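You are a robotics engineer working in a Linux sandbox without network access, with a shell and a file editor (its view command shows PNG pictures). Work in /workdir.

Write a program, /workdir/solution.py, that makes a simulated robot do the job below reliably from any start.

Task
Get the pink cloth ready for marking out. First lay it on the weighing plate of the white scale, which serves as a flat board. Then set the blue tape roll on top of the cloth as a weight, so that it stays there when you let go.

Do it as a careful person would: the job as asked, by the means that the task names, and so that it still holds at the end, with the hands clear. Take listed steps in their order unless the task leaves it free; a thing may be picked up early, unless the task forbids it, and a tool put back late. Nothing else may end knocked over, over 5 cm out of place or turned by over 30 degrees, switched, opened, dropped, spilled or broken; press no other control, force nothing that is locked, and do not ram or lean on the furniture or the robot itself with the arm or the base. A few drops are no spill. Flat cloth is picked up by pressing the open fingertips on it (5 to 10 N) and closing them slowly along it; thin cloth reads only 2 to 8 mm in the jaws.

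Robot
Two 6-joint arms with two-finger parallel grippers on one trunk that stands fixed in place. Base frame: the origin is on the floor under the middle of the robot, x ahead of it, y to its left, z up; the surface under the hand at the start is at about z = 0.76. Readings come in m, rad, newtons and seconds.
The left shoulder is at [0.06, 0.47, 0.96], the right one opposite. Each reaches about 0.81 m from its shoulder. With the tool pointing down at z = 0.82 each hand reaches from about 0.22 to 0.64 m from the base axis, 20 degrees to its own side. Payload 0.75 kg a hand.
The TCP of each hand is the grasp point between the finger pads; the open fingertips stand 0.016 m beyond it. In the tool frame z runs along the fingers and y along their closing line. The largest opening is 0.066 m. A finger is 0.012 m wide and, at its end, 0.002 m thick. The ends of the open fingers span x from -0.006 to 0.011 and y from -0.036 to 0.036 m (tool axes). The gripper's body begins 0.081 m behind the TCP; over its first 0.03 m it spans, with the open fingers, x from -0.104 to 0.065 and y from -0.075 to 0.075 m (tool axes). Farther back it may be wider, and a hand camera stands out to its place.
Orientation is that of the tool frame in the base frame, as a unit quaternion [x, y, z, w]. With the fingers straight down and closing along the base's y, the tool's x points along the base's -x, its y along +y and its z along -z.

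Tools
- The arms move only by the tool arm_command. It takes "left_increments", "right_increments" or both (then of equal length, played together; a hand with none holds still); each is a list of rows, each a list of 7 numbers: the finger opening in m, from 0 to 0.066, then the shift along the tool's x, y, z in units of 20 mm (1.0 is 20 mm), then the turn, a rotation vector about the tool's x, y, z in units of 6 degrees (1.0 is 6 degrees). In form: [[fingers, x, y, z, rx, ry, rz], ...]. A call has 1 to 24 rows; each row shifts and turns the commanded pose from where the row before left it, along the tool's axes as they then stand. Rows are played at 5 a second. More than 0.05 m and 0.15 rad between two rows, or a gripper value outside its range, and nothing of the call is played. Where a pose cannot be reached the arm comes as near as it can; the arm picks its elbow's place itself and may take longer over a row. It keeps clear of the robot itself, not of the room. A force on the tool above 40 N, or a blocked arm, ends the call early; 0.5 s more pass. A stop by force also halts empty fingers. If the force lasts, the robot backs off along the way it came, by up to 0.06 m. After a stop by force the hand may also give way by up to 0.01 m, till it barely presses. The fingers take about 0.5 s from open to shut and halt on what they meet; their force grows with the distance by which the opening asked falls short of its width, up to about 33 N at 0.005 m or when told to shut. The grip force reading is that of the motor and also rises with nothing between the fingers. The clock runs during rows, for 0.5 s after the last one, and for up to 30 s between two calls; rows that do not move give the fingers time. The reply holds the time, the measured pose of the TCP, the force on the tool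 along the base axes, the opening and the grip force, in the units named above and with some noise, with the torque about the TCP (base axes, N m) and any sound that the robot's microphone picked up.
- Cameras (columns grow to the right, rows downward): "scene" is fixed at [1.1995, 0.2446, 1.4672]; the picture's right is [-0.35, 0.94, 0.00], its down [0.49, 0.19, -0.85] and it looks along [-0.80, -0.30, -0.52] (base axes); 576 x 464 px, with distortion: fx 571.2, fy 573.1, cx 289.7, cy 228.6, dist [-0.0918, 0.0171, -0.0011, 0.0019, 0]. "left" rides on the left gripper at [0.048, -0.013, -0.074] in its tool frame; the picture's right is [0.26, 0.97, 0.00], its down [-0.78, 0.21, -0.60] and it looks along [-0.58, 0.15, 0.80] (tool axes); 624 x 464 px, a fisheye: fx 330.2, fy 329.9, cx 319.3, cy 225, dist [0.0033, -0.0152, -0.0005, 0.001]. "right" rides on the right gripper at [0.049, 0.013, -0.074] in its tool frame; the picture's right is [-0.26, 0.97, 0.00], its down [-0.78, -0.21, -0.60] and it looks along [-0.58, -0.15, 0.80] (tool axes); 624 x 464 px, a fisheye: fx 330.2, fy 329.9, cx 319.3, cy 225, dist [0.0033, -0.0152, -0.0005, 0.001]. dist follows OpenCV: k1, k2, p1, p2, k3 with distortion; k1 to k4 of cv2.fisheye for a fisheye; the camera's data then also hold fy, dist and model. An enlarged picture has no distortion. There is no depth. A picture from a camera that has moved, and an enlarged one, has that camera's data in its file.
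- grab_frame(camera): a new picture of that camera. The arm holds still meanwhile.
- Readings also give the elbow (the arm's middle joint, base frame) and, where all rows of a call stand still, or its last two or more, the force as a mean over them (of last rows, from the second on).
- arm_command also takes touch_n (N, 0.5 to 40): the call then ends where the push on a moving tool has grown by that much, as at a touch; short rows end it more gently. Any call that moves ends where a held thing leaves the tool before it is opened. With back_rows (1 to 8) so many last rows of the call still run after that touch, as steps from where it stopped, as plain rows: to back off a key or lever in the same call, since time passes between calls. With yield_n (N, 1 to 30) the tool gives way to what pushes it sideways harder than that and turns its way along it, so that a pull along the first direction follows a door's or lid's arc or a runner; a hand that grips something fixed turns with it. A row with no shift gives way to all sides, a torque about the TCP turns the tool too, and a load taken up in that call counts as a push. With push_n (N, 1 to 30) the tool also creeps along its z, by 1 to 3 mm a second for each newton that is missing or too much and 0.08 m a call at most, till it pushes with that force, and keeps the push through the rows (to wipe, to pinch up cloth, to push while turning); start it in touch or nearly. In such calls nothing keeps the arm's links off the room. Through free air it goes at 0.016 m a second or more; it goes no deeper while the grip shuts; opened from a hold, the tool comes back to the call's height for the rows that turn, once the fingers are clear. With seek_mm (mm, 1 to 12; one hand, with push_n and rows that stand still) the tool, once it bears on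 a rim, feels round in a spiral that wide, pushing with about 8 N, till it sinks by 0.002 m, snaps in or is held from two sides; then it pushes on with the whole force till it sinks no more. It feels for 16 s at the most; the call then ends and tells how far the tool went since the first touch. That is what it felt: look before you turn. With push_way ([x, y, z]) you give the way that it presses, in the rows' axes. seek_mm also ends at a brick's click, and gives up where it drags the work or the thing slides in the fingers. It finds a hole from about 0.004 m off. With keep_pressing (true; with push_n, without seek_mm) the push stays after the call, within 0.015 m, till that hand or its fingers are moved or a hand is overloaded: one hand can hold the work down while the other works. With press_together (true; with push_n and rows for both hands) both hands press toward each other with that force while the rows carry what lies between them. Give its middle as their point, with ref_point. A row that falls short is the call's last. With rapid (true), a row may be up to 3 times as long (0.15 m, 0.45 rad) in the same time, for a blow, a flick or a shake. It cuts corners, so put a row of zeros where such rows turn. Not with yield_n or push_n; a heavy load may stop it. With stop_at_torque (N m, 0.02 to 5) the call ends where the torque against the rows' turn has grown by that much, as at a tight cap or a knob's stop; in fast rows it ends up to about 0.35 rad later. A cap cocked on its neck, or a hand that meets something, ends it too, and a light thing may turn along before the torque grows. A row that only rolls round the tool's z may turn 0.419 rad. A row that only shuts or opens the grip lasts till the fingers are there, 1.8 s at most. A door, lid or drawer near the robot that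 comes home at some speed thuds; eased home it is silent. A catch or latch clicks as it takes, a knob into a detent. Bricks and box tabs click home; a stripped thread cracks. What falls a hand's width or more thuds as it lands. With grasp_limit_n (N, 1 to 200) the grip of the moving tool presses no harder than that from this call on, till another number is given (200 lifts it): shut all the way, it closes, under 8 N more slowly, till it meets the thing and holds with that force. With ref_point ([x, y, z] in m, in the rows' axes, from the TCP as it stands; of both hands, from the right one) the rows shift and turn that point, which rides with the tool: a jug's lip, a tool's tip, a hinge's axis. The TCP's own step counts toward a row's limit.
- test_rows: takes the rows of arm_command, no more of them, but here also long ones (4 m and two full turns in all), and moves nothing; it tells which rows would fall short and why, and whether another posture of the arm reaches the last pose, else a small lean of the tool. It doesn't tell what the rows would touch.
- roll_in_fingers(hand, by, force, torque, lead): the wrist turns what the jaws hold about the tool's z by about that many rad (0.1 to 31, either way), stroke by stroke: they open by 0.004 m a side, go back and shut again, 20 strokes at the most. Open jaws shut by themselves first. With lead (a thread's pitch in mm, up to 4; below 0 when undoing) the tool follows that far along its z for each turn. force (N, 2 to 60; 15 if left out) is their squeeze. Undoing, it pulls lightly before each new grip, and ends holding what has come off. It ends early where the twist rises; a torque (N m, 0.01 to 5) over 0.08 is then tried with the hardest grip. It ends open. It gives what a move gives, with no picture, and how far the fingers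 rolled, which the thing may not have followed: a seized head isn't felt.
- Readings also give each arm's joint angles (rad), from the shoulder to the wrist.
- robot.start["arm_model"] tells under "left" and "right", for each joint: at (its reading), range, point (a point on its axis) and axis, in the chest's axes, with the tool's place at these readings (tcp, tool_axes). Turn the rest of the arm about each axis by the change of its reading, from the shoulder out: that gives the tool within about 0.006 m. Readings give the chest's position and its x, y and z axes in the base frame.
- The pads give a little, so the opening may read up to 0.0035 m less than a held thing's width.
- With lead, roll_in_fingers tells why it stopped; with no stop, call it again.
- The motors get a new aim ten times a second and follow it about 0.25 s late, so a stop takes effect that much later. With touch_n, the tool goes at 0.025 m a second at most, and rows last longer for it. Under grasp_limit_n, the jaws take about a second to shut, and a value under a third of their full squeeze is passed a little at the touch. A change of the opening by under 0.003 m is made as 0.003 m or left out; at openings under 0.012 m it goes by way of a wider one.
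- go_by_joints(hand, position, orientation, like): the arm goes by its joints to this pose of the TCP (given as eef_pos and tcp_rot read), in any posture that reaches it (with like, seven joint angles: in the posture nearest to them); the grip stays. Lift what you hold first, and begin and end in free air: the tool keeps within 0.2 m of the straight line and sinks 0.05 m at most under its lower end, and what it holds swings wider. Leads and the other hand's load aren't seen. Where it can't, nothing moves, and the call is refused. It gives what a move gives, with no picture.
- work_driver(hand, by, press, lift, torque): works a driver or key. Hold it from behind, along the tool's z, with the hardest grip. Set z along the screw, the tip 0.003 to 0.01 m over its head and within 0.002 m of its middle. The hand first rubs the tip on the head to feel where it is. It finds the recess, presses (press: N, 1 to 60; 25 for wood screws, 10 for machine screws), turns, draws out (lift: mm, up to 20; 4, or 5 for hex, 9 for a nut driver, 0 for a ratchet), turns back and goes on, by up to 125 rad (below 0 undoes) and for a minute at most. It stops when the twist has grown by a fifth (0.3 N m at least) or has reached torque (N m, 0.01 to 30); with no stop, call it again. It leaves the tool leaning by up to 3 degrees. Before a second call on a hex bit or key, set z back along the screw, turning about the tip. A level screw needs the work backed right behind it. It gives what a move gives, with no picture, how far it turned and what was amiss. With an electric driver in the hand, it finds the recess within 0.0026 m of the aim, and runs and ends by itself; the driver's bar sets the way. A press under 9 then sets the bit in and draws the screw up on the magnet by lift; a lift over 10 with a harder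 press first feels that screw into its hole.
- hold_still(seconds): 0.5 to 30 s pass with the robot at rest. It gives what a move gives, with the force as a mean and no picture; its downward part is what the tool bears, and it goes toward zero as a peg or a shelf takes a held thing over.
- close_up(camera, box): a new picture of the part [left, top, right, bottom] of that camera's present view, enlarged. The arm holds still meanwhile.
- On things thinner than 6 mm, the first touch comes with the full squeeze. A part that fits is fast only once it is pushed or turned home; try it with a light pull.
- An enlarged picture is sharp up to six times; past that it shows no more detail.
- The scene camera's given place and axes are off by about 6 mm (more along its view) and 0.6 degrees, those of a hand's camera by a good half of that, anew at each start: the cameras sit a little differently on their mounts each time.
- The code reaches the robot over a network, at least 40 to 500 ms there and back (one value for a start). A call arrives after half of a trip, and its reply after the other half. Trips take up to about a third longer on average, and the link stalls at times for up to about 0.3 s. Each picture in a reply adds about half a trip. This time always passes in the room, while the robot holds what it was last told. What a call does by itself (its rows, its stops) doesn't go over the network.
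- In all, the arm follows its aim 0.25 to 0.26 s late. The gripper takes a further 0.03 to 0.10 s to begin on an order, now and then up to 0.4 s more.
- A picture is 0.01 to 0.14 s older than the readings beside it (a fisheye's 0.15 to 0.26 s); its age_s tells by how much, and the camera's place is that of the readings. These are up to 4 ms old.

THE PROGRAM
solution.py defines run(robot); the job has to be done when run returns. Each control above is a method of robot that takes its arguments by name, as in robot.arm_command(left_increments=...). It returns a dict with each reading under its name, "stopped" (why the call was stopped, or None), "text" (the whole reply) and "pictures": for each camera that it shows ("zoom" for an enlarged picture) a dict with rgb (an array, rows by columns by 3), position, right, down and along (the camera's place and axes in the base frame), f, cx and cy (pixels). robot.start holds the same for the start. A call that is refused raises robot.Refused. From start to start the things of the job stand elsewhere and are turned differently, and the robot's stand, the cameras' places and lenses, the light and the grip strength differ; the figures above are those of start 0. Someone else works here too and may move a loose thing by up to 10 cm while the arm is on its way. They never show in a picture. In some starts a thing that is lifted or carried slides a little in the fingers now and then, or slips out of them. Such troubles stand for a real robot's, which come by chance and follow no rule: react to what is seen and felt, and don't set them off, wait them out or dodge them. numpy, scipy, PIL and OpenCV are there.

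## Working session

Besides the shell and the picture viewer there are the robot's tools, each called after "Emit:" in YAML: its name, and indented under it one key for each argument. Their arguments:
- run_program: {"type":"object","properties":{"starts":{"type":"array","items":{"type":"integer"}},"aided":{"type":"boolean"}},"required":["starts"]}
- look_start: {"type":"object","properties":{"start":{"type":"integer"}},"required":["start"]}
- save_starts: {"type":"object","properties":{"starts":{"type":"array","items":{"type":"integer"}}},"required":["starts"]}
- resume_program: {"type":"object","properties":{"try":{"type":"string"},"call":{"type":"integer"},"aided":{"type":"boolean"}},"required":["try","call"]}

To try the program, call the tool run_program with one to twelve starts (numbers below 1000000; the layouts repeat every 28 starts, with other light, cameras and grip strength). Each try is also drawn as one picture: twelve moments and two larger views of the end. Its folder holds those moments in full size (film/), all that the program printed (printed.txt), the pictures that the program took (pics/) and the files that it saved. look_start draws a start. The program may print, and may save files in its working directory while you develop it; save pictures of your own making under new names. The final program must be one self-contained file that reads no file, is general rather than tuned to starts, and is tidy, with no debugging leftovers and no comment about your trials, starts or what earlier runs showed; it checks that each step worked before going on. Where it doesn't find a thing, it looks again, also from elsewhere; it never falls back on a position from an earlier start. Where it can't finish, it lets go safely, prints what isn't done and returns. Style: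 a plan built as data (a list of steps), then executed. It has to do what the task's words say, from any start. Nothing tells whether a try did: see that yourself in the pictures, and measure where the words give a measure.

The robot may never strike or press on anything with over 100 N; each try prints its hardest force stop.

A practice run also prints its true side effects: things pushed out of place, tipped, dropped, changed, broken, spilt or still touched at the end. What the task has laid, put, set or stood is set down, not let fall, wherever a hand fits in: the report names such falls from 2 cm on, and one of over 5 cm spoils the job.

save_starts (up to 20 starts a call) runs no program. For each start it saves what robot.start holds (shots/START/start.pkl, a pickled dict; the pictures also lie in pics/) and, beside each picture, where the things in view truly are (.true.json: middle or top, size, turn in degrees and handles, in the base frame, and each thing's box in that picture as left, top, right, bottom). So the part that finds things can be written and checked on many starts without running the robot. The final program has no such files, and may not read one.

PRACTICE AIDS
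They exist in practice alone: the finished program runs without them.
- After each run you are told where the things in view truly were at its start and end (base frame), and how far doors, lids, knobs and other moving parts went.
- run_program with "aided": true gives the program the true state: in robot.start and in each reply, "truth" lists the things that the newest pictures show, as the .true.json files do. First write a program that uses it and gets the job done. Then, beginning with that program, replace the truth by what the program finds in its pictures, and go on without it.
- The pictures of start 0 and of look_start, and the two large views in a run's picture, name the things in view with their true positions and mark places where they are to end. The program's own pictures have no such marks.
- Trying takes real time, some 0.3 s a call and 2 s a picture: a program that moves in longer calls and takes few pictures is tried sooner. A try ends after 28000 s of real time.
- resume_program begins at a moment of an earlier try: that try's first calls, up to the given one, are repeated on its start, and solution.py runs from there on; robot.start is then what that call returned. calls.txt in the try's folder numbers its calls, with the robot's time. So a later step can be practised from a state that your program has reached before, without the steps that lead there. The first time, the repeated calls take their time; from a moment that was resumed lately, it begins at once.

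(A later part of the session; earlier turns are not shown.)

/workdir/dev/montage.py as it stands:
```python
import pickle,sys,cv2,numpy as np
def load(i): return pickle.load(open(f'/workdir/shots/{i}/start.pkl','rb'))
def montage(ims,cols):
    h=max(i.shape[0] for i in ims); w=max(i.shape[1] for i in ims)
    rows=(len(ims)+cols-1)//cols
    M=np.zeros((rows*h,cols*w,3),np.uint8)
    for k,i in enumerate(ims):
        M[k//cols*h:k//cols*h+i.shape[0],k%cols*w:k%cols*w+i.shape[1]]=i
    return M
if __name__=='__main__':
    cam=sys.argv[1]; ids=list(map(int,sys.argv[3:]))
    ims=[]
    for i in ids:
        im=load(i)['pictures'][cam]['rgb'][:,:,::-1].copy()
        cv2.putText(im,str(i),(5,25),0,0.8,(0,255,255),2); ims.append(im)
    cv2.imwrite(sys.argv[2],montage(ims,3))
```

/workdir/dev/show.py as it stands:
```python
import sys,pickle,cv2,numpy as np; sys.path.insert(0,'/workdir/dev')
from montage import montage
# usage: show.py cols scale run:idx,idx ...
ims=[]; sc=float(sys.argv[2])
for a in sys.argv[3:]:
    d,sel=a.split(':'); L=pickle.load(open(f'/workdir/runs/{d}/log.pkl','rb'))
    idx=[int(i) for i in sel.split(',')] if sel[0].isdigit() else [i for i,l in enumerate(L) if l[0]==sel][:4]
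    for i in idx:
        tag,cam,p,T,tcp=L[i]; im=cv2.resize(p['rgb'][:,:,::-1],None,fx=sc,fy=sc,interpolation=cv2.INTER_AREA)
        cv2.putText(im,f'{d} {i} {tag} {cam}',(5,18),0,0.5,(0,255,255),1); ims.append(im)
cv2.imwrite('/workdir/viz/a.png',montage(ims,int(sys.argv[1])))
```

Emit:
run_program:
  starts: [23,29,31,34,35,36,38,39,42,43,45,46]
  aided: true

```text
start 23: the program ran to its end; ended at 129 s after 99 calls; force stops 0; side effects: none; picture: runs/012_start23/film.png
truly, at the start (base frame, m): pink cloth middle [0.431, -0.101, 0.778], its own corners [[0.426, -0.095, 0.761], [0.451, -0.119, 0.761], [0.444, -0.095, 0.761], [0.415, -0.088, 0.761]], 31% lying open; kitchen scale pan top [0.368, 0.105, 0.778], turned -90.0 degrees; masking tape middle [0.285, -0.055, 0.772], turned 92.0 degrees; kitchen scale middle [0.35, 0.105, 0.769], turned -90.0 degrees; kitchen scale tare button middle [0.264, 0.05, 0.779], slid to -0.0 (shut 0.0, open 0.002); fan shell middle [0.351, -0.414, 0.797], turned 31.0 degrees; socket lead middle [0.338, 0.506, 0.783], turned to -80.0 degrees (shut 0.0, open 105.0); fan shell middle [0.442, -0.398, 0.809], turned -67.0 degrees; wired fan shell middle [0.34, 0.51, 0.777], turned 4.0 degrees; fan shell middle [0.479, -0.403, 0.824], turned -71.0 degrees; foam tray middle [0.375, -0.425, 0.785], turned -88.0 degrees
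truly, at the end (base frame, m): pink cloth middle [0.36, 0.111, 0.782], its own corners [[0.351, 0.117, 0.78], [0.356, 0.12, 0.78], [0.409, 0.096, 0.779], [0.357, 0.119, 0.779]], 34% lying open; kitchen scale pan top [0.368, 0.105, 0.778], turned -90.0 degrees; masking tape middle [0.368, 0.104, 0.796], turned 115.0 degrees; fan shell middle [0.351, -0.414, 0.797], turned 31.0 degrees; foam tray middle [0.375, -0.425, 0.785], turned -88.0 degrees; fan shell middle [0.442, -0.398, 0.809], turned -67.0 degrees; fan shell middle [0.479, -0.403, 0.824], turned -71.0 degrees; socket lead middle [0.338, 0.506, 0.783], turned to -80.0 degrees (shut 0.0, open 105.0); wired fan shell middle [0.34, 0.51, 0.777], turned 4.0 degrees; charging socket middle [0.363, 0.512, 0.77], turned 4.0 degrees; passed tote middle [0.335, 0.54, 0.79], turned -92.0 degrees; small button middle [0.275, -0.584, 0.787], turned 100.0 degrees; small button middle [0.254, -0.578, 0.785], turned -121.0 degrees; small button middle [0.295, -0.582, 0.782], turned 15.0 degrees; small button middle [0.277, -0.582, 0.783], turned 53.0 degrees; small button middle [0.262, -0.582, 0.784], turned -106.0 degrees
truly, parts that move: kitchen scale tare button slides from 0 (shut) to 2 (open) mm: -0 at the start, -0 to -0 on the way, -0 at the end; socket lead turns from 0 (shut) to 105 (open) degrees: -80 at the start, -80 to -80 on the way, -80 at the end; socket lead turns from 0 (shut) to 105 (open) degrees: -80 at the start, -80 to -80 on the way, -80 at the end; socket lead turns from 0 (shut) to 105 (open) degrees: -80 at the start, -80 to -80 on the way, -80 at the end
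Working so that the cloth lies on the weighing plate.
Working so that the tape roll rests on the cloth.
Done: the cloth lies on the plate with the tape roll on it.

start 29: the program ran to its end; ended at 215 s after 142 calls; force stops 0; side effects: none; picture: runs/012_start29/film.png
truly, at the start (base frame, m): pink cloth middle [0.481, -0.101, 0.778], its own corners [[0.476, -0.095, 0.761], [0.501, -0.119, 0.761], [0.494, -0.095, 0.761], [0.465, -0.088, 0.761]], 31% lying open; kitchen scale pan top [0.378, 0.09, 0.778], turned -90.0 degrees; masking tape middle [0.313, -0.181, 0.772], turned 81.0 degrees; kitchen scale middle [0.36, 0.09, 0.769], turned -90.0 degrees; kitchen scale tare button middle [0.274, 0.035, 0.779], slid to -0.0 (shut 0.0, open 0.002); fan shell middle [0.4, -0.414, 0.797], turned 31.0 degrees; fan shell middle [0.492, -0.398, 0.809], turned -67.0 degrees; fan shell middle [0.529, -0.403, 0.824], turned -71.0 degrees; foam tray middle [0.425, -0.425, 0.785], turned -88.0 degrees
truly, at the end (base frame, m): pink cloth middle [0.371, 0.094, 0.782], its own corners [[0.368, 0.091, 0.78], [0.386, 0.091, 0.779], [0.366, 0.108, 0.781], [0.357, 0.097, 0.779]], 42% lying open; kitchen scale pan top [0.378, 0.09, 0.778], turned -90.0 degrees; masking tape middle [0.389, 0.08, 0.794], turned 65.0 degrees; fan shell middle [0.4, -0.414, 0.797], turned 31.0 degrees; foam tray middle [0.425, -0.425, 0.785], turned -88.0 degrees; fan shell middle [0.492, -0.398, 0.809], turned -67.0 degrees; fan shell middle [0.529, -0.403, 0.824], turned -71.0 degrees; wired fan shell middle [0.39, 0.51, 0.777], turned 4.0 degrees; small button middle [0.303, -0.578, 0.785], turned -121.0 degrees; passed tote middle [0.385, 0.54, 0.79], turned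 -92.0 degrees; small button middle [0.325, -0.584, 0.787], turned 100.0 degrees; small button middle [0.312, -0.582, 0.784], turned -106.0 degrees; small button middle [0.327, -0.582, 0.783], turned 53.0 degrees; small button middle [0.317, -0.583, 0.782], turned 1.0 degrees; small button middle [0.345, -0.583, 0.782], turned 15.0 degrees; small button middle [0.302, -0.586, 0.78], turned -13.0 degrees
truly, parts that move: kitchen scale tare button slides from 0 (shut) to 2 (open) mm: -0 at the start, -0 to -0 on the way, -0 at the end; socket lead turns from 0 (shut) to 105 (open) degrees: -80 at the start, -80 to -80 on the way, -80 at the end; socket lead turns from 0 (shut) to 105 (open) degrees: -80 at the start, -80 to -80 on the way, -80 at the end; socket lead turns from 0 (shut) to 105 (open) degrees: -80 at the start, -80 to -80 on the way, -80 at the end; socket lead turns from 0 (shut) to 105 (open) degrees: -0 at the start, -0 to -0 on the way, -0 at the end; socket lead turns from 0 (shut) to 105 (open) degrees: -0 at the start, -0 to -0 on the way, -0 at the end
Working so that the cloth lies on the weighing plate.
Working so that the tape roll rests on the cloth.
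Working so that the tape roll rests on the cloth.
Done: the cloth lies on the plate with the tape roll on it.

start 31: the program ran to its end; ended at 240 s after 207 calls; force stops 0; side effects: none; picture: runs/012_start31/film.png
truly, at the start (base frame, m): pink cloth middle [0.431, -0.001, 0.778], its own corners [[0.426, 0.005, 0.761], [0.451, -0.019, 0.761], [0.444, 0.005, 0.761], [0.415, 0.012, 0.761]], 31% lying open; kitchen scale pan top [0.331, 0.19, 0.778], turned -90.0 degrees; masking tape middle [0.288, -0.056, 0.772], turned -53.0 degrees; kitchen scale middle [0.313, 0.19, 0.769], turned -90.0 degrees; fan shell middle [0.351, -0.314, 0.797], turned 31.0 degrees; fan shell middle [0.442, -0.298, 0.809], turned -67.0 degrees; fan shell middle [0.479, -0.303, 0.824], turned -71.0 degrees; kitchen scale tare button middle [0.227, 0.135, 0.779], slid to -0.0 (shut 0.0, open 0.002); foam tray middle [0.375, -0.325, 0.785], turned -88.0 degrees; small button middle [0.295, -0.482, 0.782], turned 15.0 degrees; small button middle [0.275, -0.484, 0.787], turned 100.0 degrees; small button middle [0.254, -0.478, 0.785], turned -121.0 degrees; small button middle [0.277, -0.482, 0.783], turned 53.0 degrees; small button middle [0.262, -0.482, 0.784], turned -106.0 degrees; small button middle [0.286, -0.485, 0.781], turned -62.0 degrees; small button middle [0.292, -0.493, 0.789], turned -38.0 degrees
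truly, at the end (base frame, m): pink cloth middle [0.324, 0.228, 0.783], its own corners [[0.332, 0.22, 0.78], [0.426, 0.183, 0.779], [0.325, 0.214, 0.779], [0.294, 0.232, 0.779]], 48% lying open; kitchen scale pan top [0.331, 0.19, 0.778], turned -90.0 degrees; masking tape middle [0.316, 0.2, 0.793], turned -50.0 degrees; fan shell middle [0.351, -0.314, 0.797], turned 31.0 degrees; foam tray middle [0.375, -0.325, 0.785], turned -88.0 degrees; small button middle [0.275, -0.484, 0.787], turned 100.0 degrees; small button middle [0.292, -0.493, 0.789], turned -38.0 degrees; small button middle [0.295, -0.482, 0.782], turned 15.0 degrees; small button middle [0.277, -0.482, 0.783], turned 53.0 degrees; fan shell middle [0.442, -0.298, 0.809], turned -67.0 degrees; small button middle [0.254, -0.478, 0.785], turned -121.0 degrees; small button middle [0.262, -0.482, 0.784], turned -106.0 degrees; small button middle [0.286, -0.485, 0.781], turned -62.0 degrees; small button middle [0.267, -0.483, 0.782], turned 1.0 degrees; small button middle [0.303, -0.488, 0.782], turned 32.0 degrees; fan shell middle [0.479, -0.303, 0.824], turned -71.0 degrees
truly, parts that move: kitchen scale tare button slides from 0 (shut) to 2 (open) mm: -0 at the start, -0 to -0 on the way, -0 at the end; socket lead turns from 0 (shut) to 105 (open) degrees: -80 at the start, -80 to -80 on the way, -80 at the end; socket lead turns from 0 (shut) to 105 (open) degrees: -80 at the start, -80 to -80 on the way, -80 at the end
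Working so that the cloth lies on the weighing plate.
Working so that the tape roll rests on the cloth.
Setback: a finger met something before it was astride the roll
Working so that the tape roll rests on the cloth.
Working so that the tape roll rests on the cloth.
Working so that the tape roll rests on the cloth.
Setback: the scale is not where it was seen
Done: the cloth lies on the plate with the tape roll on it.

start 34: the program ran to its end; ended at 660 s after 424 calls; force stops 0; side effects: none; picture: runs/012_start34/film.png
truly, at the start (base frame, m): pink cloth middle [0.431, -0.051, 0.778], its own corners [[0.426, -0.045, 0.761], [0.451, -0.069, 0.761], [0.444, -0.045, 0.761], [0.415, -0.038, 0.761]], 31% lying open; kitchen scale pan top [0.342, 0.14, 0.778], turned -90.0 degrees; masking tape middle [0.277, -0.095, 0.772], turned 39.0 degrees; kitchen scale middle [0.324, 0.14, 0.769], turned -90.0 degrees; kitchen scale tare button middle [0.238, 0.085, 0.779], slid to -0.0 (shut 0.0, open 0.002); fan shell middle [0.442, -0.348, 0.809], turned -67.0 degrees; fan shell middle [0.351, -0.364, 0.797], turned 31.0 degrees; fan shell middle [0.479, -0.353, 0.824], turned -71.0 degrees; foam tray middle [0.375, -0.375, 0.785], turned -88.0 degrees; socket lead middle [0.338, 0.556, 0.783], turned to -80.0 degrees (shut 0.0, open 105.0); wired fan shell middle [0.34, 0.56, 0.777], turned 4.0 degrees
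truly, at the end (base frame, m): pink cloth middle [0.395, 0.138, 0.788], its own corners [[0.411, 0.2, 0.779], [0.375, 0.061, 0.786], [0.382, 0.133, 0.779], [0.399, 0.161, 0.794]], 23% lying open; kitchen scale pan top [0.342, 0.14, 0.778], turned -90.0 degrees; masking tape middle [0.374, 0.133, 0.795], turned 56.0 degrees; fan shell middle [0.351, -0.364, 0.797], turned 31.0 degrees; foam tray middle [0.375, -0.375, 0.785], turned -88.0 degrees; fan shell middle [0.442, -0.348, 0.809], turned -67.0 degrees; fan shell middle [0.479, -0.353, 0.824], turned -71.0 degrees; small button middle [0.275, -0.534, 0.787], turned 100.0 degrees; small button middle [0.254, -0.528, 0.785], turned -121.0 degrees; small button middle [0.295, -0.532, 0.782], turned 15.0 degrees; small button middle [0.277, -0.532, 0.783], turned 53.0 degrees; small button middle [0.262, -0.532, 0.784], turned -106.0 degrees; small button middle [0.292, -0.543, 0.789], turned -38.0 degrees; small button middle [0.267, -0.533, 0.782], turned 1.0 degrees; small button middle [0.286, -0.535, 0.781], turned -62.0 degrees; small button middle [0.303, -0.538, 0.782], turned 32.0 degrees
truly, parts that move: kitchen scale tare button slides from 0 (shut) to 2 (open) mm: -0 at the start, -0 to -0 on the way, -0 at the end; socket lead turns from 0 (shut) to 105 (open) degrees: -80 at the start, -80 to -80 on the way, -80 at the end; socket lead turns from 0 (shut) to 105 (open) degrees: -80 at the start, -80 to -80 on the way, -80 at the end; socket lead turns from 0 (shut) to 105 (open) degrees: -80 at the start, -80 to -80 on the way, -80 at the end; socket lead turns from 0 (shut) to 105 (open) degrees: 0 at the start, 0 to 0 on the way, 0 at the end
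Working so that the cloth lies on the weighing plate.
Setback: the cloth is not in the fingers
Working so that the cloth lies on the weighing plate.
Setback: the cloth does not come free
Working so that the cloth lies on the weighing plate.
Working so that the tape roll rests on the cloth.
Setback: the scale is not where it was seen
Working so that the tape roll rests on the cloth.
Working so that the tape roll rests on the cloth.
Working so that the tape roll rests on the cloth.
Working so that the tape roll rests on the cloth.
Done: the cloth lies on the plate with the tape roll on it.

start 35: the program ran to its end; ended at 149 s after 96 calls; force stops 0; side effects: none; picture: runs/012_start35/film.png
truly, at the start (base frame, m): pink cloth middle [0.431, -0.001, 0.778], its own corners [[0.426, 0.005, 0.761], [0.451, -0.019, 0.761], [0.444, 0.005, 0.761], [0.415, 0.012, 0.761]], 31% lying open; kitchen scale pan top [0.342, 0.19, 0.778], turned -90.0 degrees; masking tape middle [0.285, -0.044, 0.772], turned 174.0 degrees; kitchen scale middle [0.324, 0.19, 0.769], turned -90.0 degrees; kitchen scale tare button middle [0.238, 0.135, 0.779], slid to -0.0 (shut 0.0, open 0.002); fan shell middle [0.351, -0.314, 0.797], turned 31.0 degrees; fan shell middle [0.442, -0.298, 0.809], turned -67.0 degrees; fan shell middle [0.479, -0.303, 0.824], turned -71.0 degrees; foam tray middle [0.375, -0.325, 0.785], turned -88.0 degrees
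truly, at the end (base frame, m): pink cloth middle [0.343, 0.19, 0.782], its own corners [[0.328, 0.191, 0.779], [0.428, 0.121, 0.78], [0.327, 0.199, 0.779], [0.321, 0.194, 0.78]], 43% lying open; kitchen scale pan top [0.342, 0.19, 0.778], turned -90.0 degrees; masking tape middle [0.356, 0.196, 0.794], turned -176.0 degrees; fan shell middle [0.351, -0.314, 0.797], turned 31.0 degrees; foam tray middle [0.375, -0.325, 0.785], turned -88.0 degrees; small button middle [0.275, -0.484, 0.787], turned 100.0 degrees; fan shell middle [0.442, -0.298, 0.809], turned -67.0 degrees; small button middle [0.295, -0.482, 0.782], turned 15.0 degrees; small button middle [0.292, -0.493, 0.789], turned -38.0 degrees; small button middle [0.277, -0.482, 0.783], turned 53.0 degrees; small button middle [0.254, -0.478, 0.785], turned -121.0 degrees; small button middle [0.262, -0.482, 0.784], turned -106.0 degrees; small button middle [0.286, -0.485, 0.781], turned -62.0 degrees; fan shell middle [0.479, -0.303, 0.824], turned -71.0 degrees; small button middle [0.267, -0.483, 0.782], turned 1.0 degrees; small button middle [0.303, -0.488, 0.782], turned 32.0 degrees
truly, parts that move: kitchen scale tare button slides from 0 (shut) to 2 (open) mm: -0 at the start, -0 to -0 on the way, -0 at the end; socket lead turns from 0 (shut) to 105 (open) degrees: -80 at the start, -80 to -80 on the way, -80 at the end; socket lead turns from 0 (shut) to 105 (open) degrees: -80 at the start, -80 to -80 on the way, -80 at the end
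Working so that the cloth lies on the weighing plate.
Working so that the tape roll rests on the cloth.
Done: the cloth lies on the plate with the tape roll on it.

start 36: the program ran to its end; ended at 204 s after 134 calls; force stops 0; side effects: none; picture: runs/012_start36/film.png
truly, at the start (base frame, m): pink cloth middle [0.431, -0.151, 0.778], its own corners [[0.426, -0.145, 0.761], [0.451, -0.169, 0.761], [0.444, -0.145, 0.761], [0.415, -0.138, 0.761]], 31% lying open; kitchen scale pan top [0.368, 0.054, 0.778], turned -90.0 degrees; masking tape middle [0.282, -0.232, 0.772], turned -13.0 degrees; kitchen scale middle [0.35, 0.054, 0.769], turned -90.0 degrees; kitchen scale tare button middle [0.264, -0.001, 0.779], slid to -0.0 (shut 0.0, open 0.002); fan shell middle [0.442, -0.448, 0.809], turned -67.0 degrees; fan shell middle [0.479, -0.453, 0.824], turned -71.0 degrees; fan shell middle [0.35, -0.464, 0.797], turned 31.0 degrees; foam tray middle [0.375, -0.475, 0.785], turned -88.0 degrees; small button middle [0.295, -0.633, 0.782], turned 15.0 degrees; small button middle [0.275, -0.634, 0.787], turned 100.0 degrees; small button middle [0.277, -0.632, 0.783], turned 53.0 degrees; small button middle [0.303, -0.638, 0.782], turned 32.0 degrees; small button middle [0.253, -0.628, 0.785], turned -121.0 degrees; small button middle [0.285, -0.635, 0.781], turned -62.0 degrees; small button middle [0.292, -0.643, 0.789], turned -38.0 degrees
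truly, at the end (base frame, m): pink cloth middle [0.374, 0.074, 0.782], its own corners [[0.391, 0.066, 0.779], [0.377, 0.053, 0.783], [0.388, 0.086, 0.779], [0.37, 0.101, 0.779]], 40% lying open; kitchen scale pan top [0.368, 0.054, 0.778], turned -90.0 degrees; masking tape middle [0.377, 0.054, 0.793], turned -58.0 degrees; fan shell middle [0.35, -0.464, 0.797], turned 31.0 degrees; socket lead middle [0.338, 0.456, 0.783], turned to -80.0 degrees (shut 0.0, open 105.0); wired fan shell middle [0.34, 0.46, 0.777], turned 4.0 degrees; fan shell middle [0.442, -0.448, 0.809], turned -67.0 degrees; foam tray middle [0.375, -0.475, 0.785], turned -88.0 degrees; charging socket middle [0.364, 0.462, 0.77], turned 4.0 degrees; passed tote middle [0.335, 0.49, 0.79], turned -92.0 degrees; fan shell middle [0.479, -0.453, 0.824], turned -71.0 degrees; wired fan shell middle [0.34, 0.535, 0.777], turned -2.0 degrees; small button middle [0.253, -0.628, 0.785], turned -121.0 degrees; small button middle [0.275, -0.634, 0.787], turned 100.0 degrees; small button middle [0.295, -0.633, 0.782], turned 15.0 degrees; small button middle [0.277, -0.632, 0.783], turned 53.0 degrees
truly, parts that move: kitchen scale tare button slides from 0 (shut) to 2 (open) mm: -0 at the start, -0 to -0 on the way, -0 at the end; socket lead turns from 0 (shut) to 105 (open) degrees: -80 at the start, -80 to -80 on the way, -80 at the end; socket lead turns from 0 (shut) to 105 (open) degrees: -80 at the start, -80 to -80 on the way, -80 at the end; socket lead turns from 0 (shut) to 105 (open) degrees: -80 at the start, -80 to -80 on the way, -80 at the end
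Working so that the cloth lies on the weighing plate.
Working so that the cloth lies on the weighing plate.
Working so that the tape roll rests on the cloth.
Done: the cloth lies on the plate with the tape roll on it.

start 38: the program ran to its end; ended at 179 s after 131 calls; force stops 0; side effects: none; picture: runs/012_start38/film.png
truly, at the start (base frame, m): pink cloth middle [0.431, -0.051, 0.778], its own corners [[0.426, -0.045, 0.761], [0.451, -0.069, 0.761], [0.444, -0.045, 0.761], [0.415, -0.038, 0.761]], 31% lying open; kitchen scale pan top [0.329, 0.14, 0.778], turned -90.0 degrees; masking tape middle [0.286, -0.103, 0.772], turned -23.0 degrees; kitchen scale middle [0.311, 0.14, 0.769], turned -90.0 degrees; kitchen scale tare button middle [0.225, 0.085, 0.779], slid to -0.0 (shut 0.0, open 0.002); fan shell middle [0.442, -0.348, 0.809], turned -67.0 degrees; fan shell middle [0.35, -0.364, 0.797], turned 31.0 degrees; fan shell middle [0.479, -0.353, 0.824], turned -71.0 degrees; foam tray middle [0.375, -0.375, 0.785], turned -88.0 degrees
truly, at the end (base frame, m): pink cloth middle [0.324, 0.14, 0.783], its own corners [[0.327, 0.142, 0.78], [0.379, 0.037, 0.772], [0.316, 0.152, 0.779], [0.304, 0.159, 0.779]], 51% lying open; kitchen scale pan top [0.329, 0.14, 0.778], turned -90.0 degrees; masking tape middle [0.34, 0.126, 0.793], turned -12.0 degrees; fan shell middle [0.35, -0.364, 0.797], turned 31.0 degrees; foam tray middle [0.375, -0.375, 0.785], turned -88.0 degrees; fan shell middle [0.442, -0.348, 0.809], turned -67.0 degrees; fan shell middle [0.479, -0.353, 0.824], turned -71.0 degrees; small button middle [0.275, -0.534, 0.787], turned 100.0 degrees; small button middle [0.295, -0.533, 0.782], turned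 15.0 degrees; small button middle [0.253, -0.528, 0.785], turned -121.0 degrees; small button middle [0.277, -0.532, 0.783], turned 53.0 degrees; small button middle [0.292, -0.543, 0.789], turned -38.0 degrees; small button middle [0.262, -0.532, 0.784], turned -106.0 degrees; small button middle [0.285, -0.535, 0.781], turned -62.0 degrees; small button middle [0.267, -0.533, 0.782], turned 1.0 degrees; small button middle [0.303, -0.538, 0.782], turned 32.0 degrees
truly, parts that move: kitchen scale tare button slides from 0 (shut) to 2 (open) mm: -0 at the start, -0 to -0 on the way, -0 at the end; socket lead turns from 0 (shut) to 105 (open) degrees: -80 at the start, -80 to -80 on the way, -80 at the end; socket lead turns from 0 (shut) to 105 (open) degrees: -80 at the start, -80 to -80 on the way, -80 at the end
Working so that the cloth lies on the weighing plate.
Working so that the tape roll rests on the cloth.
Done: the cloth lies on the plate with the tape roll on it.

start 39: the program ran to its end; ended at 181 s after 127 calls; force stops 0; side effects: none; picture: runs/012_start39/film.png
truly, at the start (base frame, m): pink cloth middle [0.431, -0.201, 0.778], its own corners [[0.426, -0.195, 0.761], [0.451, -0.219, 0.761], [0.444, -0.195, 0.761], [0.415, -0.188, 0.761]], 31% lying open; kitchen scale pan top [0.368, 0.019, 0.778], turned -90.0 degrees; masking tape middle [0.289, -0.17, 0.772], turned -153.0 degrees; kitchen scale middle [0.35, 0.019, 0.769], turned -90.0 degrees; kitchen scale tare button middle [0.264, -0.036, 0.779], slid to -0.0 (shut 0.0, open 0.002); fan shell middle [0.479, -0.503, 0.824], turned -71.0 degrees; fan shell middle [0.442, -0.498, 0.809], turned -67.0 degrees; fan shell middle [0.351, -0.514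, 0.797], turned 31.0 degrees; foam tray middle [0.375, -0.525, 0.785], turned -88.0 degrees
truly, at the end (base frame, m): pink cloth middle [0.363, 0.015, 0.782], its own corners [[0.364, 0.006, 0.781], [0.361, 0.018, 0.779], [0.387, 0.024, 0.78], [0.36, 0.019, 0.779]], 40% lying open; kitchen scale pan top [0.368, 0.019, 0.778], turned -90.0 degrees; masking tape middle [0.368, 0.023, 0.794], turned 164.0 degrees; socket lead middle [0.338, 0.406, 0.783], turned to -80.0 degrees (shut 0.0, open 105.0); wired fan shell middle [0.34, 0.41, 0.777], turned 4.0 degrees; passed tote middle [0.335, 0.44, 0.79], turned -92.0 degrees; socket lead middle [0.338, 0.484, 0.783], turned to -80.0 degrees (shut 0.0, open 105.0); wired fan shell middle [0.34, 0.485, 0.777], turned -2.0 degrees; fan shell middle [0.351, -0.514, 0.797], turned 31.0 degrees; fan shell middle [0.442, -0.498, 0.809], turned -67.0 degrees; foam tray middle [0.375, -0.525, 0.785], turned -88.0 degrees; fan shell middle [0.479, -0.503, 0.824], turned -71.0 degrees; small button middle [0.254, -0.678, 0.785], turned -121.0 degrees; small button middle [0.275, -0.684, 0.787], turned 100.0 degrees; small button middle [0.295, -0.682, 0.782], turned 15.0 degrees; small button middle [0.277, -0.682, 0.783], turned 53.0 degrees
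truly, parts that move: kitchen scale tare button slides from 0 (shut) to 2 (open) mm: -0 at the start, -0 to -0 on the way, -0 at the end; socket lead turns from 0 (shut) to 105 (open) degrees: -80 at the start, -80 to -80 on the way, -80 at the end; socket lead turns from 0 (shut) to 105 (open) degrees: -80 at the start, -80 to -80 on the way, -80 at the end; socket lead turns from 0 (shut) to 105 (open) degrees: -80 at the start, -80 to -80 on the way, -80 at the end
Working so that the cloth lies on the weighing plate.
Working so that the tape roll rests on the cloth.
Setback: stopped in row 5 (right hand): the held thing left the tool; the commanded pose is now the measured one
Working so that the tape roll rests on the cloth.
Done: the cloth lies on the plate with the tape roll on it.

start 42: the program ran to its end; ended at 313 s after 243 calls; force stops 0; side effects: none; picture: runs/012_start42/film.png
truly, at the start (base frame, m): pink cloth middle [0.431, -0.101, 0.778], its own corners [[0.426, -0.095, 0.761], [0.451, -0.119, 0.761], [0.444, -0.095, 0.761], [0.415, -0.088, 0.761]], 31% lying open; kitchen scale pan top [0.331, 0.09, 0.778], turned -90.0 degrees; masking tape middle [0.269, -0.098, 0.772], turned 175.0 degrees; kitchen scale middle [0.313, 0.09, 0.769], turned -90.0 degrees; kitchen scale tare button middle [0.227, 0.035, 0.779], slid to -0.0 (shut 0.0, open 0.002); fan shell middle [0.442, -0.398, 0.809], turned -67.0 degrees; fan shell middle [0.35, -0.414, 0.797], turned 31.0 degrees; fan shell middle [0.479, -0.403, 0.824], turned -71.0 degrees; foam tray middle [0.375, -0.425, 0.785], turned -88.0 degrees
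truly, at the end (base frame, m): pink cloth middle [0.334, -0.373, 0.787], its own corners [[0.331, -0.375, 0.792], [0.306, -0.326, 0.778], [0.368, -0.328, 0.788], [0.337, -0.377, 0.783]], 30% lying open; kitchen scale pan top [0.331, 0.09, 0.778], turned -90.0 degrees; masking tape middle [0.326, -0.362, 0.798], turned 101.0 degrees; fan shell middle [0.363, -0.436, 0.798], turned 26.0 degrees; foam tray middle [0.381, -0.423, 0.785], turned -89.0 degrees; fan shell middle [0.448, -0.396, 0.809], turned -68.0 degrees; fan shell middle [0.487, -0.406, 0.824], turned -76.0 degrees; passed tote middle [0.335, 0.54, 0.79], turned -92.0 degrees; small button middle [0.275, -0.584, 0.787], turned 100.0 degrees; small button middle [0.253, -0.578, 0.785], turned -121.0 degrees; small button middle [0.295, -0.583, 0.782], turned 15.0 degrees; small button middle [0.277, -0.582, 0.783], turned 53.0 degrees; small button middle [0.262, -0.582, 0.784], turned -106.0 degrees; small button middle [0.292, -0.593, 0.789], turned -38.0 degrees; small button middle [0.267, -0.583, 0.782], turned 1.0 degrees; small button middle [0.285, -0.585, 0.781], turned -62.0 degrees
truly, parts that move: kitchen scale tare button slides from 0 (shut) to 2 (open) mm: -0 at the start, -0 to -0 on the way, -0 at the end; socket lead turns from 0 (shut) to 105 (open) degrees: -80 at the start, -80 to -80 on the way, -80 at the end; socket lead turns from 0 (shut) to 105 (open) degrees: -80 at the start, -80 to -80 on the way, -80 at the end; socket lead turns from 0 (shut) to 105 (open) degrees: -80 at the start, -80 to -80 on the way, -80 at the end
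Setback: the scale is not where it was seen
Working so that the cloth lies on the weighing plate.
Working so that the cloth lies on the weighing plate.
Working so that the tape roll rests on the cloth.
Setback: the scale is not where it was seen
Done: the cloth lies on the plate with the tape roll on it.

start 43: the program ran to its end; ended at 147 s after 115 calls; force stops 0; side effects: none; picture: runs/012_start43/film.png
truly, at the start (base frame, m): pink cloth middle [0.481, -0.001, 0.778], its own corners [[0.476, 0.005, 0.761], [0.501, -0.019, 0.761], [0.494, 0.005, 0.761], [0.465, 0.012, 0.761]], 31% lying open; kitchen scale pan top [0.39, 0.19, 0.778], turned -90.0 degrees; masking tape middle [0.311, 0.01, 0.772], turned -16.0 degrees; kitchen scale tare button middle [0.286, 0.135, 0.779], slid to -0.0 (shut 0.0, open 0.002); kitchen scale middle [0.372, 0.19, 0.769], turned -90.0 degrees; fan shell middle [0.4, -0.314, 0.797], turned 31.0 degrees; fan shell middle [0.492, -0.298, 0.809], turned -67.0 degrees; foam tray middle [0.425, -0.325, 0.785], turned -88.0 degrees; fan shell middle [0.529, -0.303, 0.824], turned -71.0 degrees
truly, at the end (base frame, m): pink cloth middle [0.392, 0.183, 0.783], its own corners [[0.379, 0.189, 0.782], [0.491, 0.131, 0.78], [0.375, 0.185, 0.779], [0.356, 0.184, 0.78]], 43% lying open; kitchen scale pan top [0.39, 0.19, 0.778], turned -90.0 degrees; masking tape middle [0.403, 0.179, 0.794], turned -13.0 degrees; fan shell middle [0.4, -0.314, 0.797], turned 31.0 degrees; small button middle [0.303, -0.478, 0.785], turned -121.0 degrees; small button middle [0.325, -0.484, 0.787], turned 100.0 degrees; small button middle [0.312, -0.482, 0.784], turned -106.0 degrees; small button middle [0.317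, -0.483, 0.782], turned 1.0 degrees; small button middle [0.342, -0.493, 0.789], turned -38.0 degrees; small button middle [0.298, -0.49, 0.784], turned -44.0 degrees; small button middle [0.345, -0.483, 0.782], turned 15.0 degrees; small button middle [0.302, -0.486, 0.78], turned -13.0 degrees; small button middle [0.335, -0.485, 0.781], turned -62.0 degrees; foam tray middle [0.425, -0.325, 0.785], turned -88.0 degrees; small button middle [0.317, -0.497, 0.782], turned -127.0 degrees; small button middle [0.353, -0.488, 0.782], turned 32.0 degrees
truly, parts that move: kitchen scale tare button slides from 0 (shut) to 2 (open) mm: -0 at the start, -0 to -0 on the way, -0 at the end
Working so that the cloth lies on the weighing plate.
Working so that the tape roll rests on the cloth.
Setback: a finger met something before it was astride the roll
Working so that the tape roll rests on the cloth.
Done: the cloth lies on the plate with the tape roll on it.

start 45: the program ran to its end; ended at 265 s after 209 calls; force stops 0; side effects: none; picture: runs/012_start45/film.png
truly, at the start (base frame, m): pink cloth middle [0.431, -0.101, 0.778], its own corners [[0.426, -0.095, 0.761], [0.451, -0.119, 0.761], [0.444, -0.095, 0.761], [0.415, -0.088, 0.761]], 31% lying open; kitchen scale pan top [0.368, 0.113, 0.778], turned -90.0 degrees; masking tape middle [0.293, -0.131, 0.772], turned 100.0 degrees; fan shell middle [0.479, -0.403, 0.824], turned -71.0 degrees; fan shell middle [0.442, -0.398, 0.809], turned -67.0 degrees; fan shell middle [0.351, -0.414, 0.797], turned 31.0 degrees; kitchen scale tare button middle [0.264, 0.058, 0.779], slid to -0.0 (shut 0.0, open 0.002); foam tray middle [0.375, -0.425, 0.785], turned -88.0 degrees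; kitchen scale middle [0.35, 0.113, 0.769], turned -90.0 degrees; small button middle [0.295, -0.582, 0.782], turned 15.0 degrees; small button middle [0.303, -0.588, 0.782], turned 32.0 degrees; small button middle [0.275, -0.584, 0.787], turned 100.0 degrees; small button middle [0.277, -0.582, 0.783], turned 53.0 degrees; small button middle [0.286, -0.585, 0.781], turned -62.0 degrees; small button middle [0.292, -0.593, 0.789], turned -38.0 degrees
truly, at the end (base frame, m): pink cloth middle [0.337, 0.122, 0.784], its own corners [[0.332, 0.14, 0.785], [0.342, 0.146, 0.783], [0.412, 0.099, 0.778], [0.318, 0.072, 0.779]], 25% lying open; kitchen scale pan top [0.368, 0.113, 0.778], turned -90.0 degrees; masking tape middle [0.363, 0.117, 0.796], turned 59.0 degrees; fan shell middle [0.351, -0.414, 0.797], turned 31.0 degrees; foam tray middle [0.375, -0.425, 0.785], turned -88.0 degrees; fan shell middle [0.442, -0.398, 0.809], turned -67.0 degrees; fan shell middle [0.479, -0.403, 0.824], turned -71.0 degrees; socket lead middle [0.338, 0.506, 0.783], turned to -80.0 degrees (shut 0.0, open 105.0); wired fan shell middle [0.34, 0.51, 0.777], turned 4.0 degrees; charging socket middle [0.363, 0.512, 0.77], turned 4.0 degrees; passed tote middle [0.335, 0.54, 0.79], turned -92.0 degrees; small button middle [0.275, -0.584, 0.787], turned 100.0 degrees; small button middle [0.254, -0.578, 0.785], turned -121.0 degrees; small button middle [0.295, -0.582, 0.782], turned 15.0 degrees; small button middle [0.277, -0.582, 0.783], turned 53.0 degrees; small button middle [0.262, -0.582, 0.784], turned -106.0 degrees
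truly, parts that move: kitchen scale tare button slides from 0 (shut) to 2 (open) mm: -0 at the start, -0 to -0 on the way, -0 at the end; socket lead turns from 0 (shut) to 105 (open) degrees: -80 at the start, -80 to -80 on the way, -80 at the end; socket lead turns from 0 (shut) to 105 (open) degrees: -80 at the start, -80 to -80 on the way, -80 at the end; socket lead turns from 0 (shut) to 105 (open) degrees: -80 at the start, -80 to -80 on the way, -80 at the end
Working so that the cloth lies on the weighing plate.
Working so that the cloth lies on the weighing plate.
Working so that the tape roll rests on the cloth.
Setback: the roll is not in the fingers
Working so that the tape roll rests on the cloth.
Working so that the tape roll rests on the cloth.
Done: the cloth lies on the plate with the tape roll on it.

start 46: the program ran to its end; ended at 138 s after 97 calls; force stops 0; side effects: none; picture: runs/012_start46/film.png
truly, at the start (base frame, m): pink cloth middle [0.481, -0.101, 0.778], its own corners [[0.476, -0.095, 0.761], [0.501, -0.119, 0.761], [0.494, -0.095, 0.761], [0.465, -0.088, 0.761]], 31% lying open; kitchen scale pan top [0.381, 0.09, 0.778], turned -90.0 degrees; masking tape middle [0.316, -0.112, 0.772], turned -32.0 degrees; fan shell middle [0.4, -0.414, 0.797], turned 31.0 degrees; fan shell middle [0.492, -0.398, 0.809], turned -67.0 degrees; kitchen scale tare button middle [0.277, 0.035, 0.779], slid to -0.0 (shut 0.0, open 0.002); fan shell middle [0.529, -0.403, 0.824], turned -71.0 degrees; foam tray middle [0.425, -0.425, 0.785], turned -88.0 degrees; kitchen scale middle [0.363, 0.09, 0.769], turned -90.0 degrees; small button middle [0.303, -0.578, 0.785], turned -121.0 degrees; small button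 middle [0.325, -0.584, 0.787], turned 100.0 degrees; small button middle [0.345, -0.583, 0.782], turned 15.0 degrees; small button middle [0.327, -0.582, 0.783], turned 53.0 degrees; small button middle [0.312, -0.582, 0.784], turned -106.0 degrees; small button middle [0.317, -0.583, 0.782], turned 1.0 degrees; small button middle [0.335, -0.585, 0.781], turned -62.0 degrees
truly, at the end (base frame, m): pink cloth middle [0.379, 0.088, 0.783], its own corners [[0.37, 0.091, 0.788], [0.47, 0.056, 0.79], [0.369, 0.108, 0.779], [0.373, 0.097, 0.788]], 44% lying open; kitchen scale pan top [0.381, 0.09, 0.778], turned -90.0 degrees; masking tape middle [0.394, 0.093, 0.794], turned -34.0 degrees; fan shell middle [0.4, -0.414, 0.797], turned 31.0 degrees; foam tray middle [0.425, -0.425, 0.785], turned -88.0 degrees; socket lead middle [0.388, 0.506, 0.783], turned to -80.0 degrees (shut 0.0, open 105.0); fan shell middle [0.492, -0.398, 0.809], turned -67.0 degrees; wired fan shell middle [0.39, 0.51, 0.777], turned 4.0 degrees; fan shell middle [0.529, -0.403, 0.824], turned -71.0 degrees; charging socket middle [0.414, 0.512, 0.77], turned 4.0 degrees; passed tote middle [0.385, 0.54, 0.79], turned -92.0 degrees; small button middle [0.303, -0.578, 0.785], turned -121.0 degrees; small button middle [0.325, -0.584, 0.787], turned 100.0 degrees; small button middle [0.312, -0.582, 0.784], turned -106.0 degrees; small button middle [0.327, -0.582, 0.783], turned 53.0 degrees; small button middle [0.317, -0.583, 0.782], turned 1.0 degrees
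truly, parts that move: kitchen scale tare button slides from 0 (shut) to 2 (open) mm: -0 at the start, -0 to -0 on the way, -0 at the end; socket lead turns from 0 (shut) to 105 (open) degrees: -80 at the start, -80 to -80 on the way, -80 at the end; socket lead turns from 0 (shut) to 105 (open) degrees: -80 at the start, -80 to -80 on the way, -80 at the end; socket lead turns from 0 (shut) to 105 (open) degrees: -80 at the start, -80 to -80 on the way, -80 at the end
Working so that the cloth lies on the weighing plate.
Working so that the tape roll rests on the cloth.
Done: the cloth lies on the plate with the tape roll on it.
```

```bash
cd /workdir; grep "see\|>>>" runs/012_start42/trace.txt | tr -s ' ' | head -24 | cut -c1-110; python3 dev/show.py 3 0.9 012_start42:0,1,2,3,4,5
```

```text
 see scene scale [ 60.4 -455.5] s=0.73 [-0. 0. -0.] [ 0. -0. -0.]
 see scene cloth [-10.5 11.2] s=1.00 [-0. 0. -0.] [ 0. -0. -0.]
 see scene roll [-8.3 -1.1] s=0.73 z=0.785 sl=[-0. -0.] [0. 0. 0.] [-0. 0. -0.]
 see left scale - [0. 0. 0.] [0. 0. 0.]
 see right scale - [0. 0. 0.] [0. 0. 0.]
 see right scale [ 15.6 -584.5] s=0.58 [0. 0. 3.] [-0.6 1.2 0.1]
 see left scale - [0. 0. 0.] [0. 0. 0.]
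 see left scale [ 69.6 -462.4] s=0.64 [-0. 0. 1.] [-0.3 -0.3 0.2]
 see right scale [ 23.4 -566.9] s=0.61 [0. 0. 3.] [-1.9 4.4 0.1]
>>> Setback: the scale is not where it was seen
 see scene scale [ 38.5 -464.6] s=0.73 [-0. 0. 0.] [-0. 0. 0.]
 see scene cloth [-10.5 11.3] s=1.00 [-0. 0. 0.] [-0. 0. 0.]
 see scene roll [-8.4 -1.1] s=0.73 z=0.785 sl=[-0. -0.] [0. 0. 0.] [-0. 0. -0.]
 see left scale - [0. 0. 0.] [0. 0. 0.]
 see right scale - [0. 0. 0.] [0. 0. 0.]
 see right scale - [0. 0. 0.] [0. 0. 0.]
 see left scale - [0. 0. 0.] [0. 0. 0.]
 see left scale [ 55.5 -450.2] s=0.60 [-0. -0. 1.] [ 0.4 -1.1 -0.1]
 see right scale [ 34.3 -449.5] s=0.50 [ 0. -0. 1.] [ 0.6 1.4 -0. ]
>>> Working so that the cloth lies on the weighing plate.
 see right cloth [-7.1 1.7] s=0.95 [0. 0. 0.] [0. 0. 0.]
 see scene scale [ 38.4 -468.1] s=0.64 [-0. 0. 0.] [-0. 0. 0.]
 see scene scale [ 38.4 -468.9] s=0.67 [-0. 0. 0.] [-0. 0. 0.]
 see scene cloth [-9.6 0.8] s=1.00 [-0. 0. 0.] [-0. 0. 0.]
```

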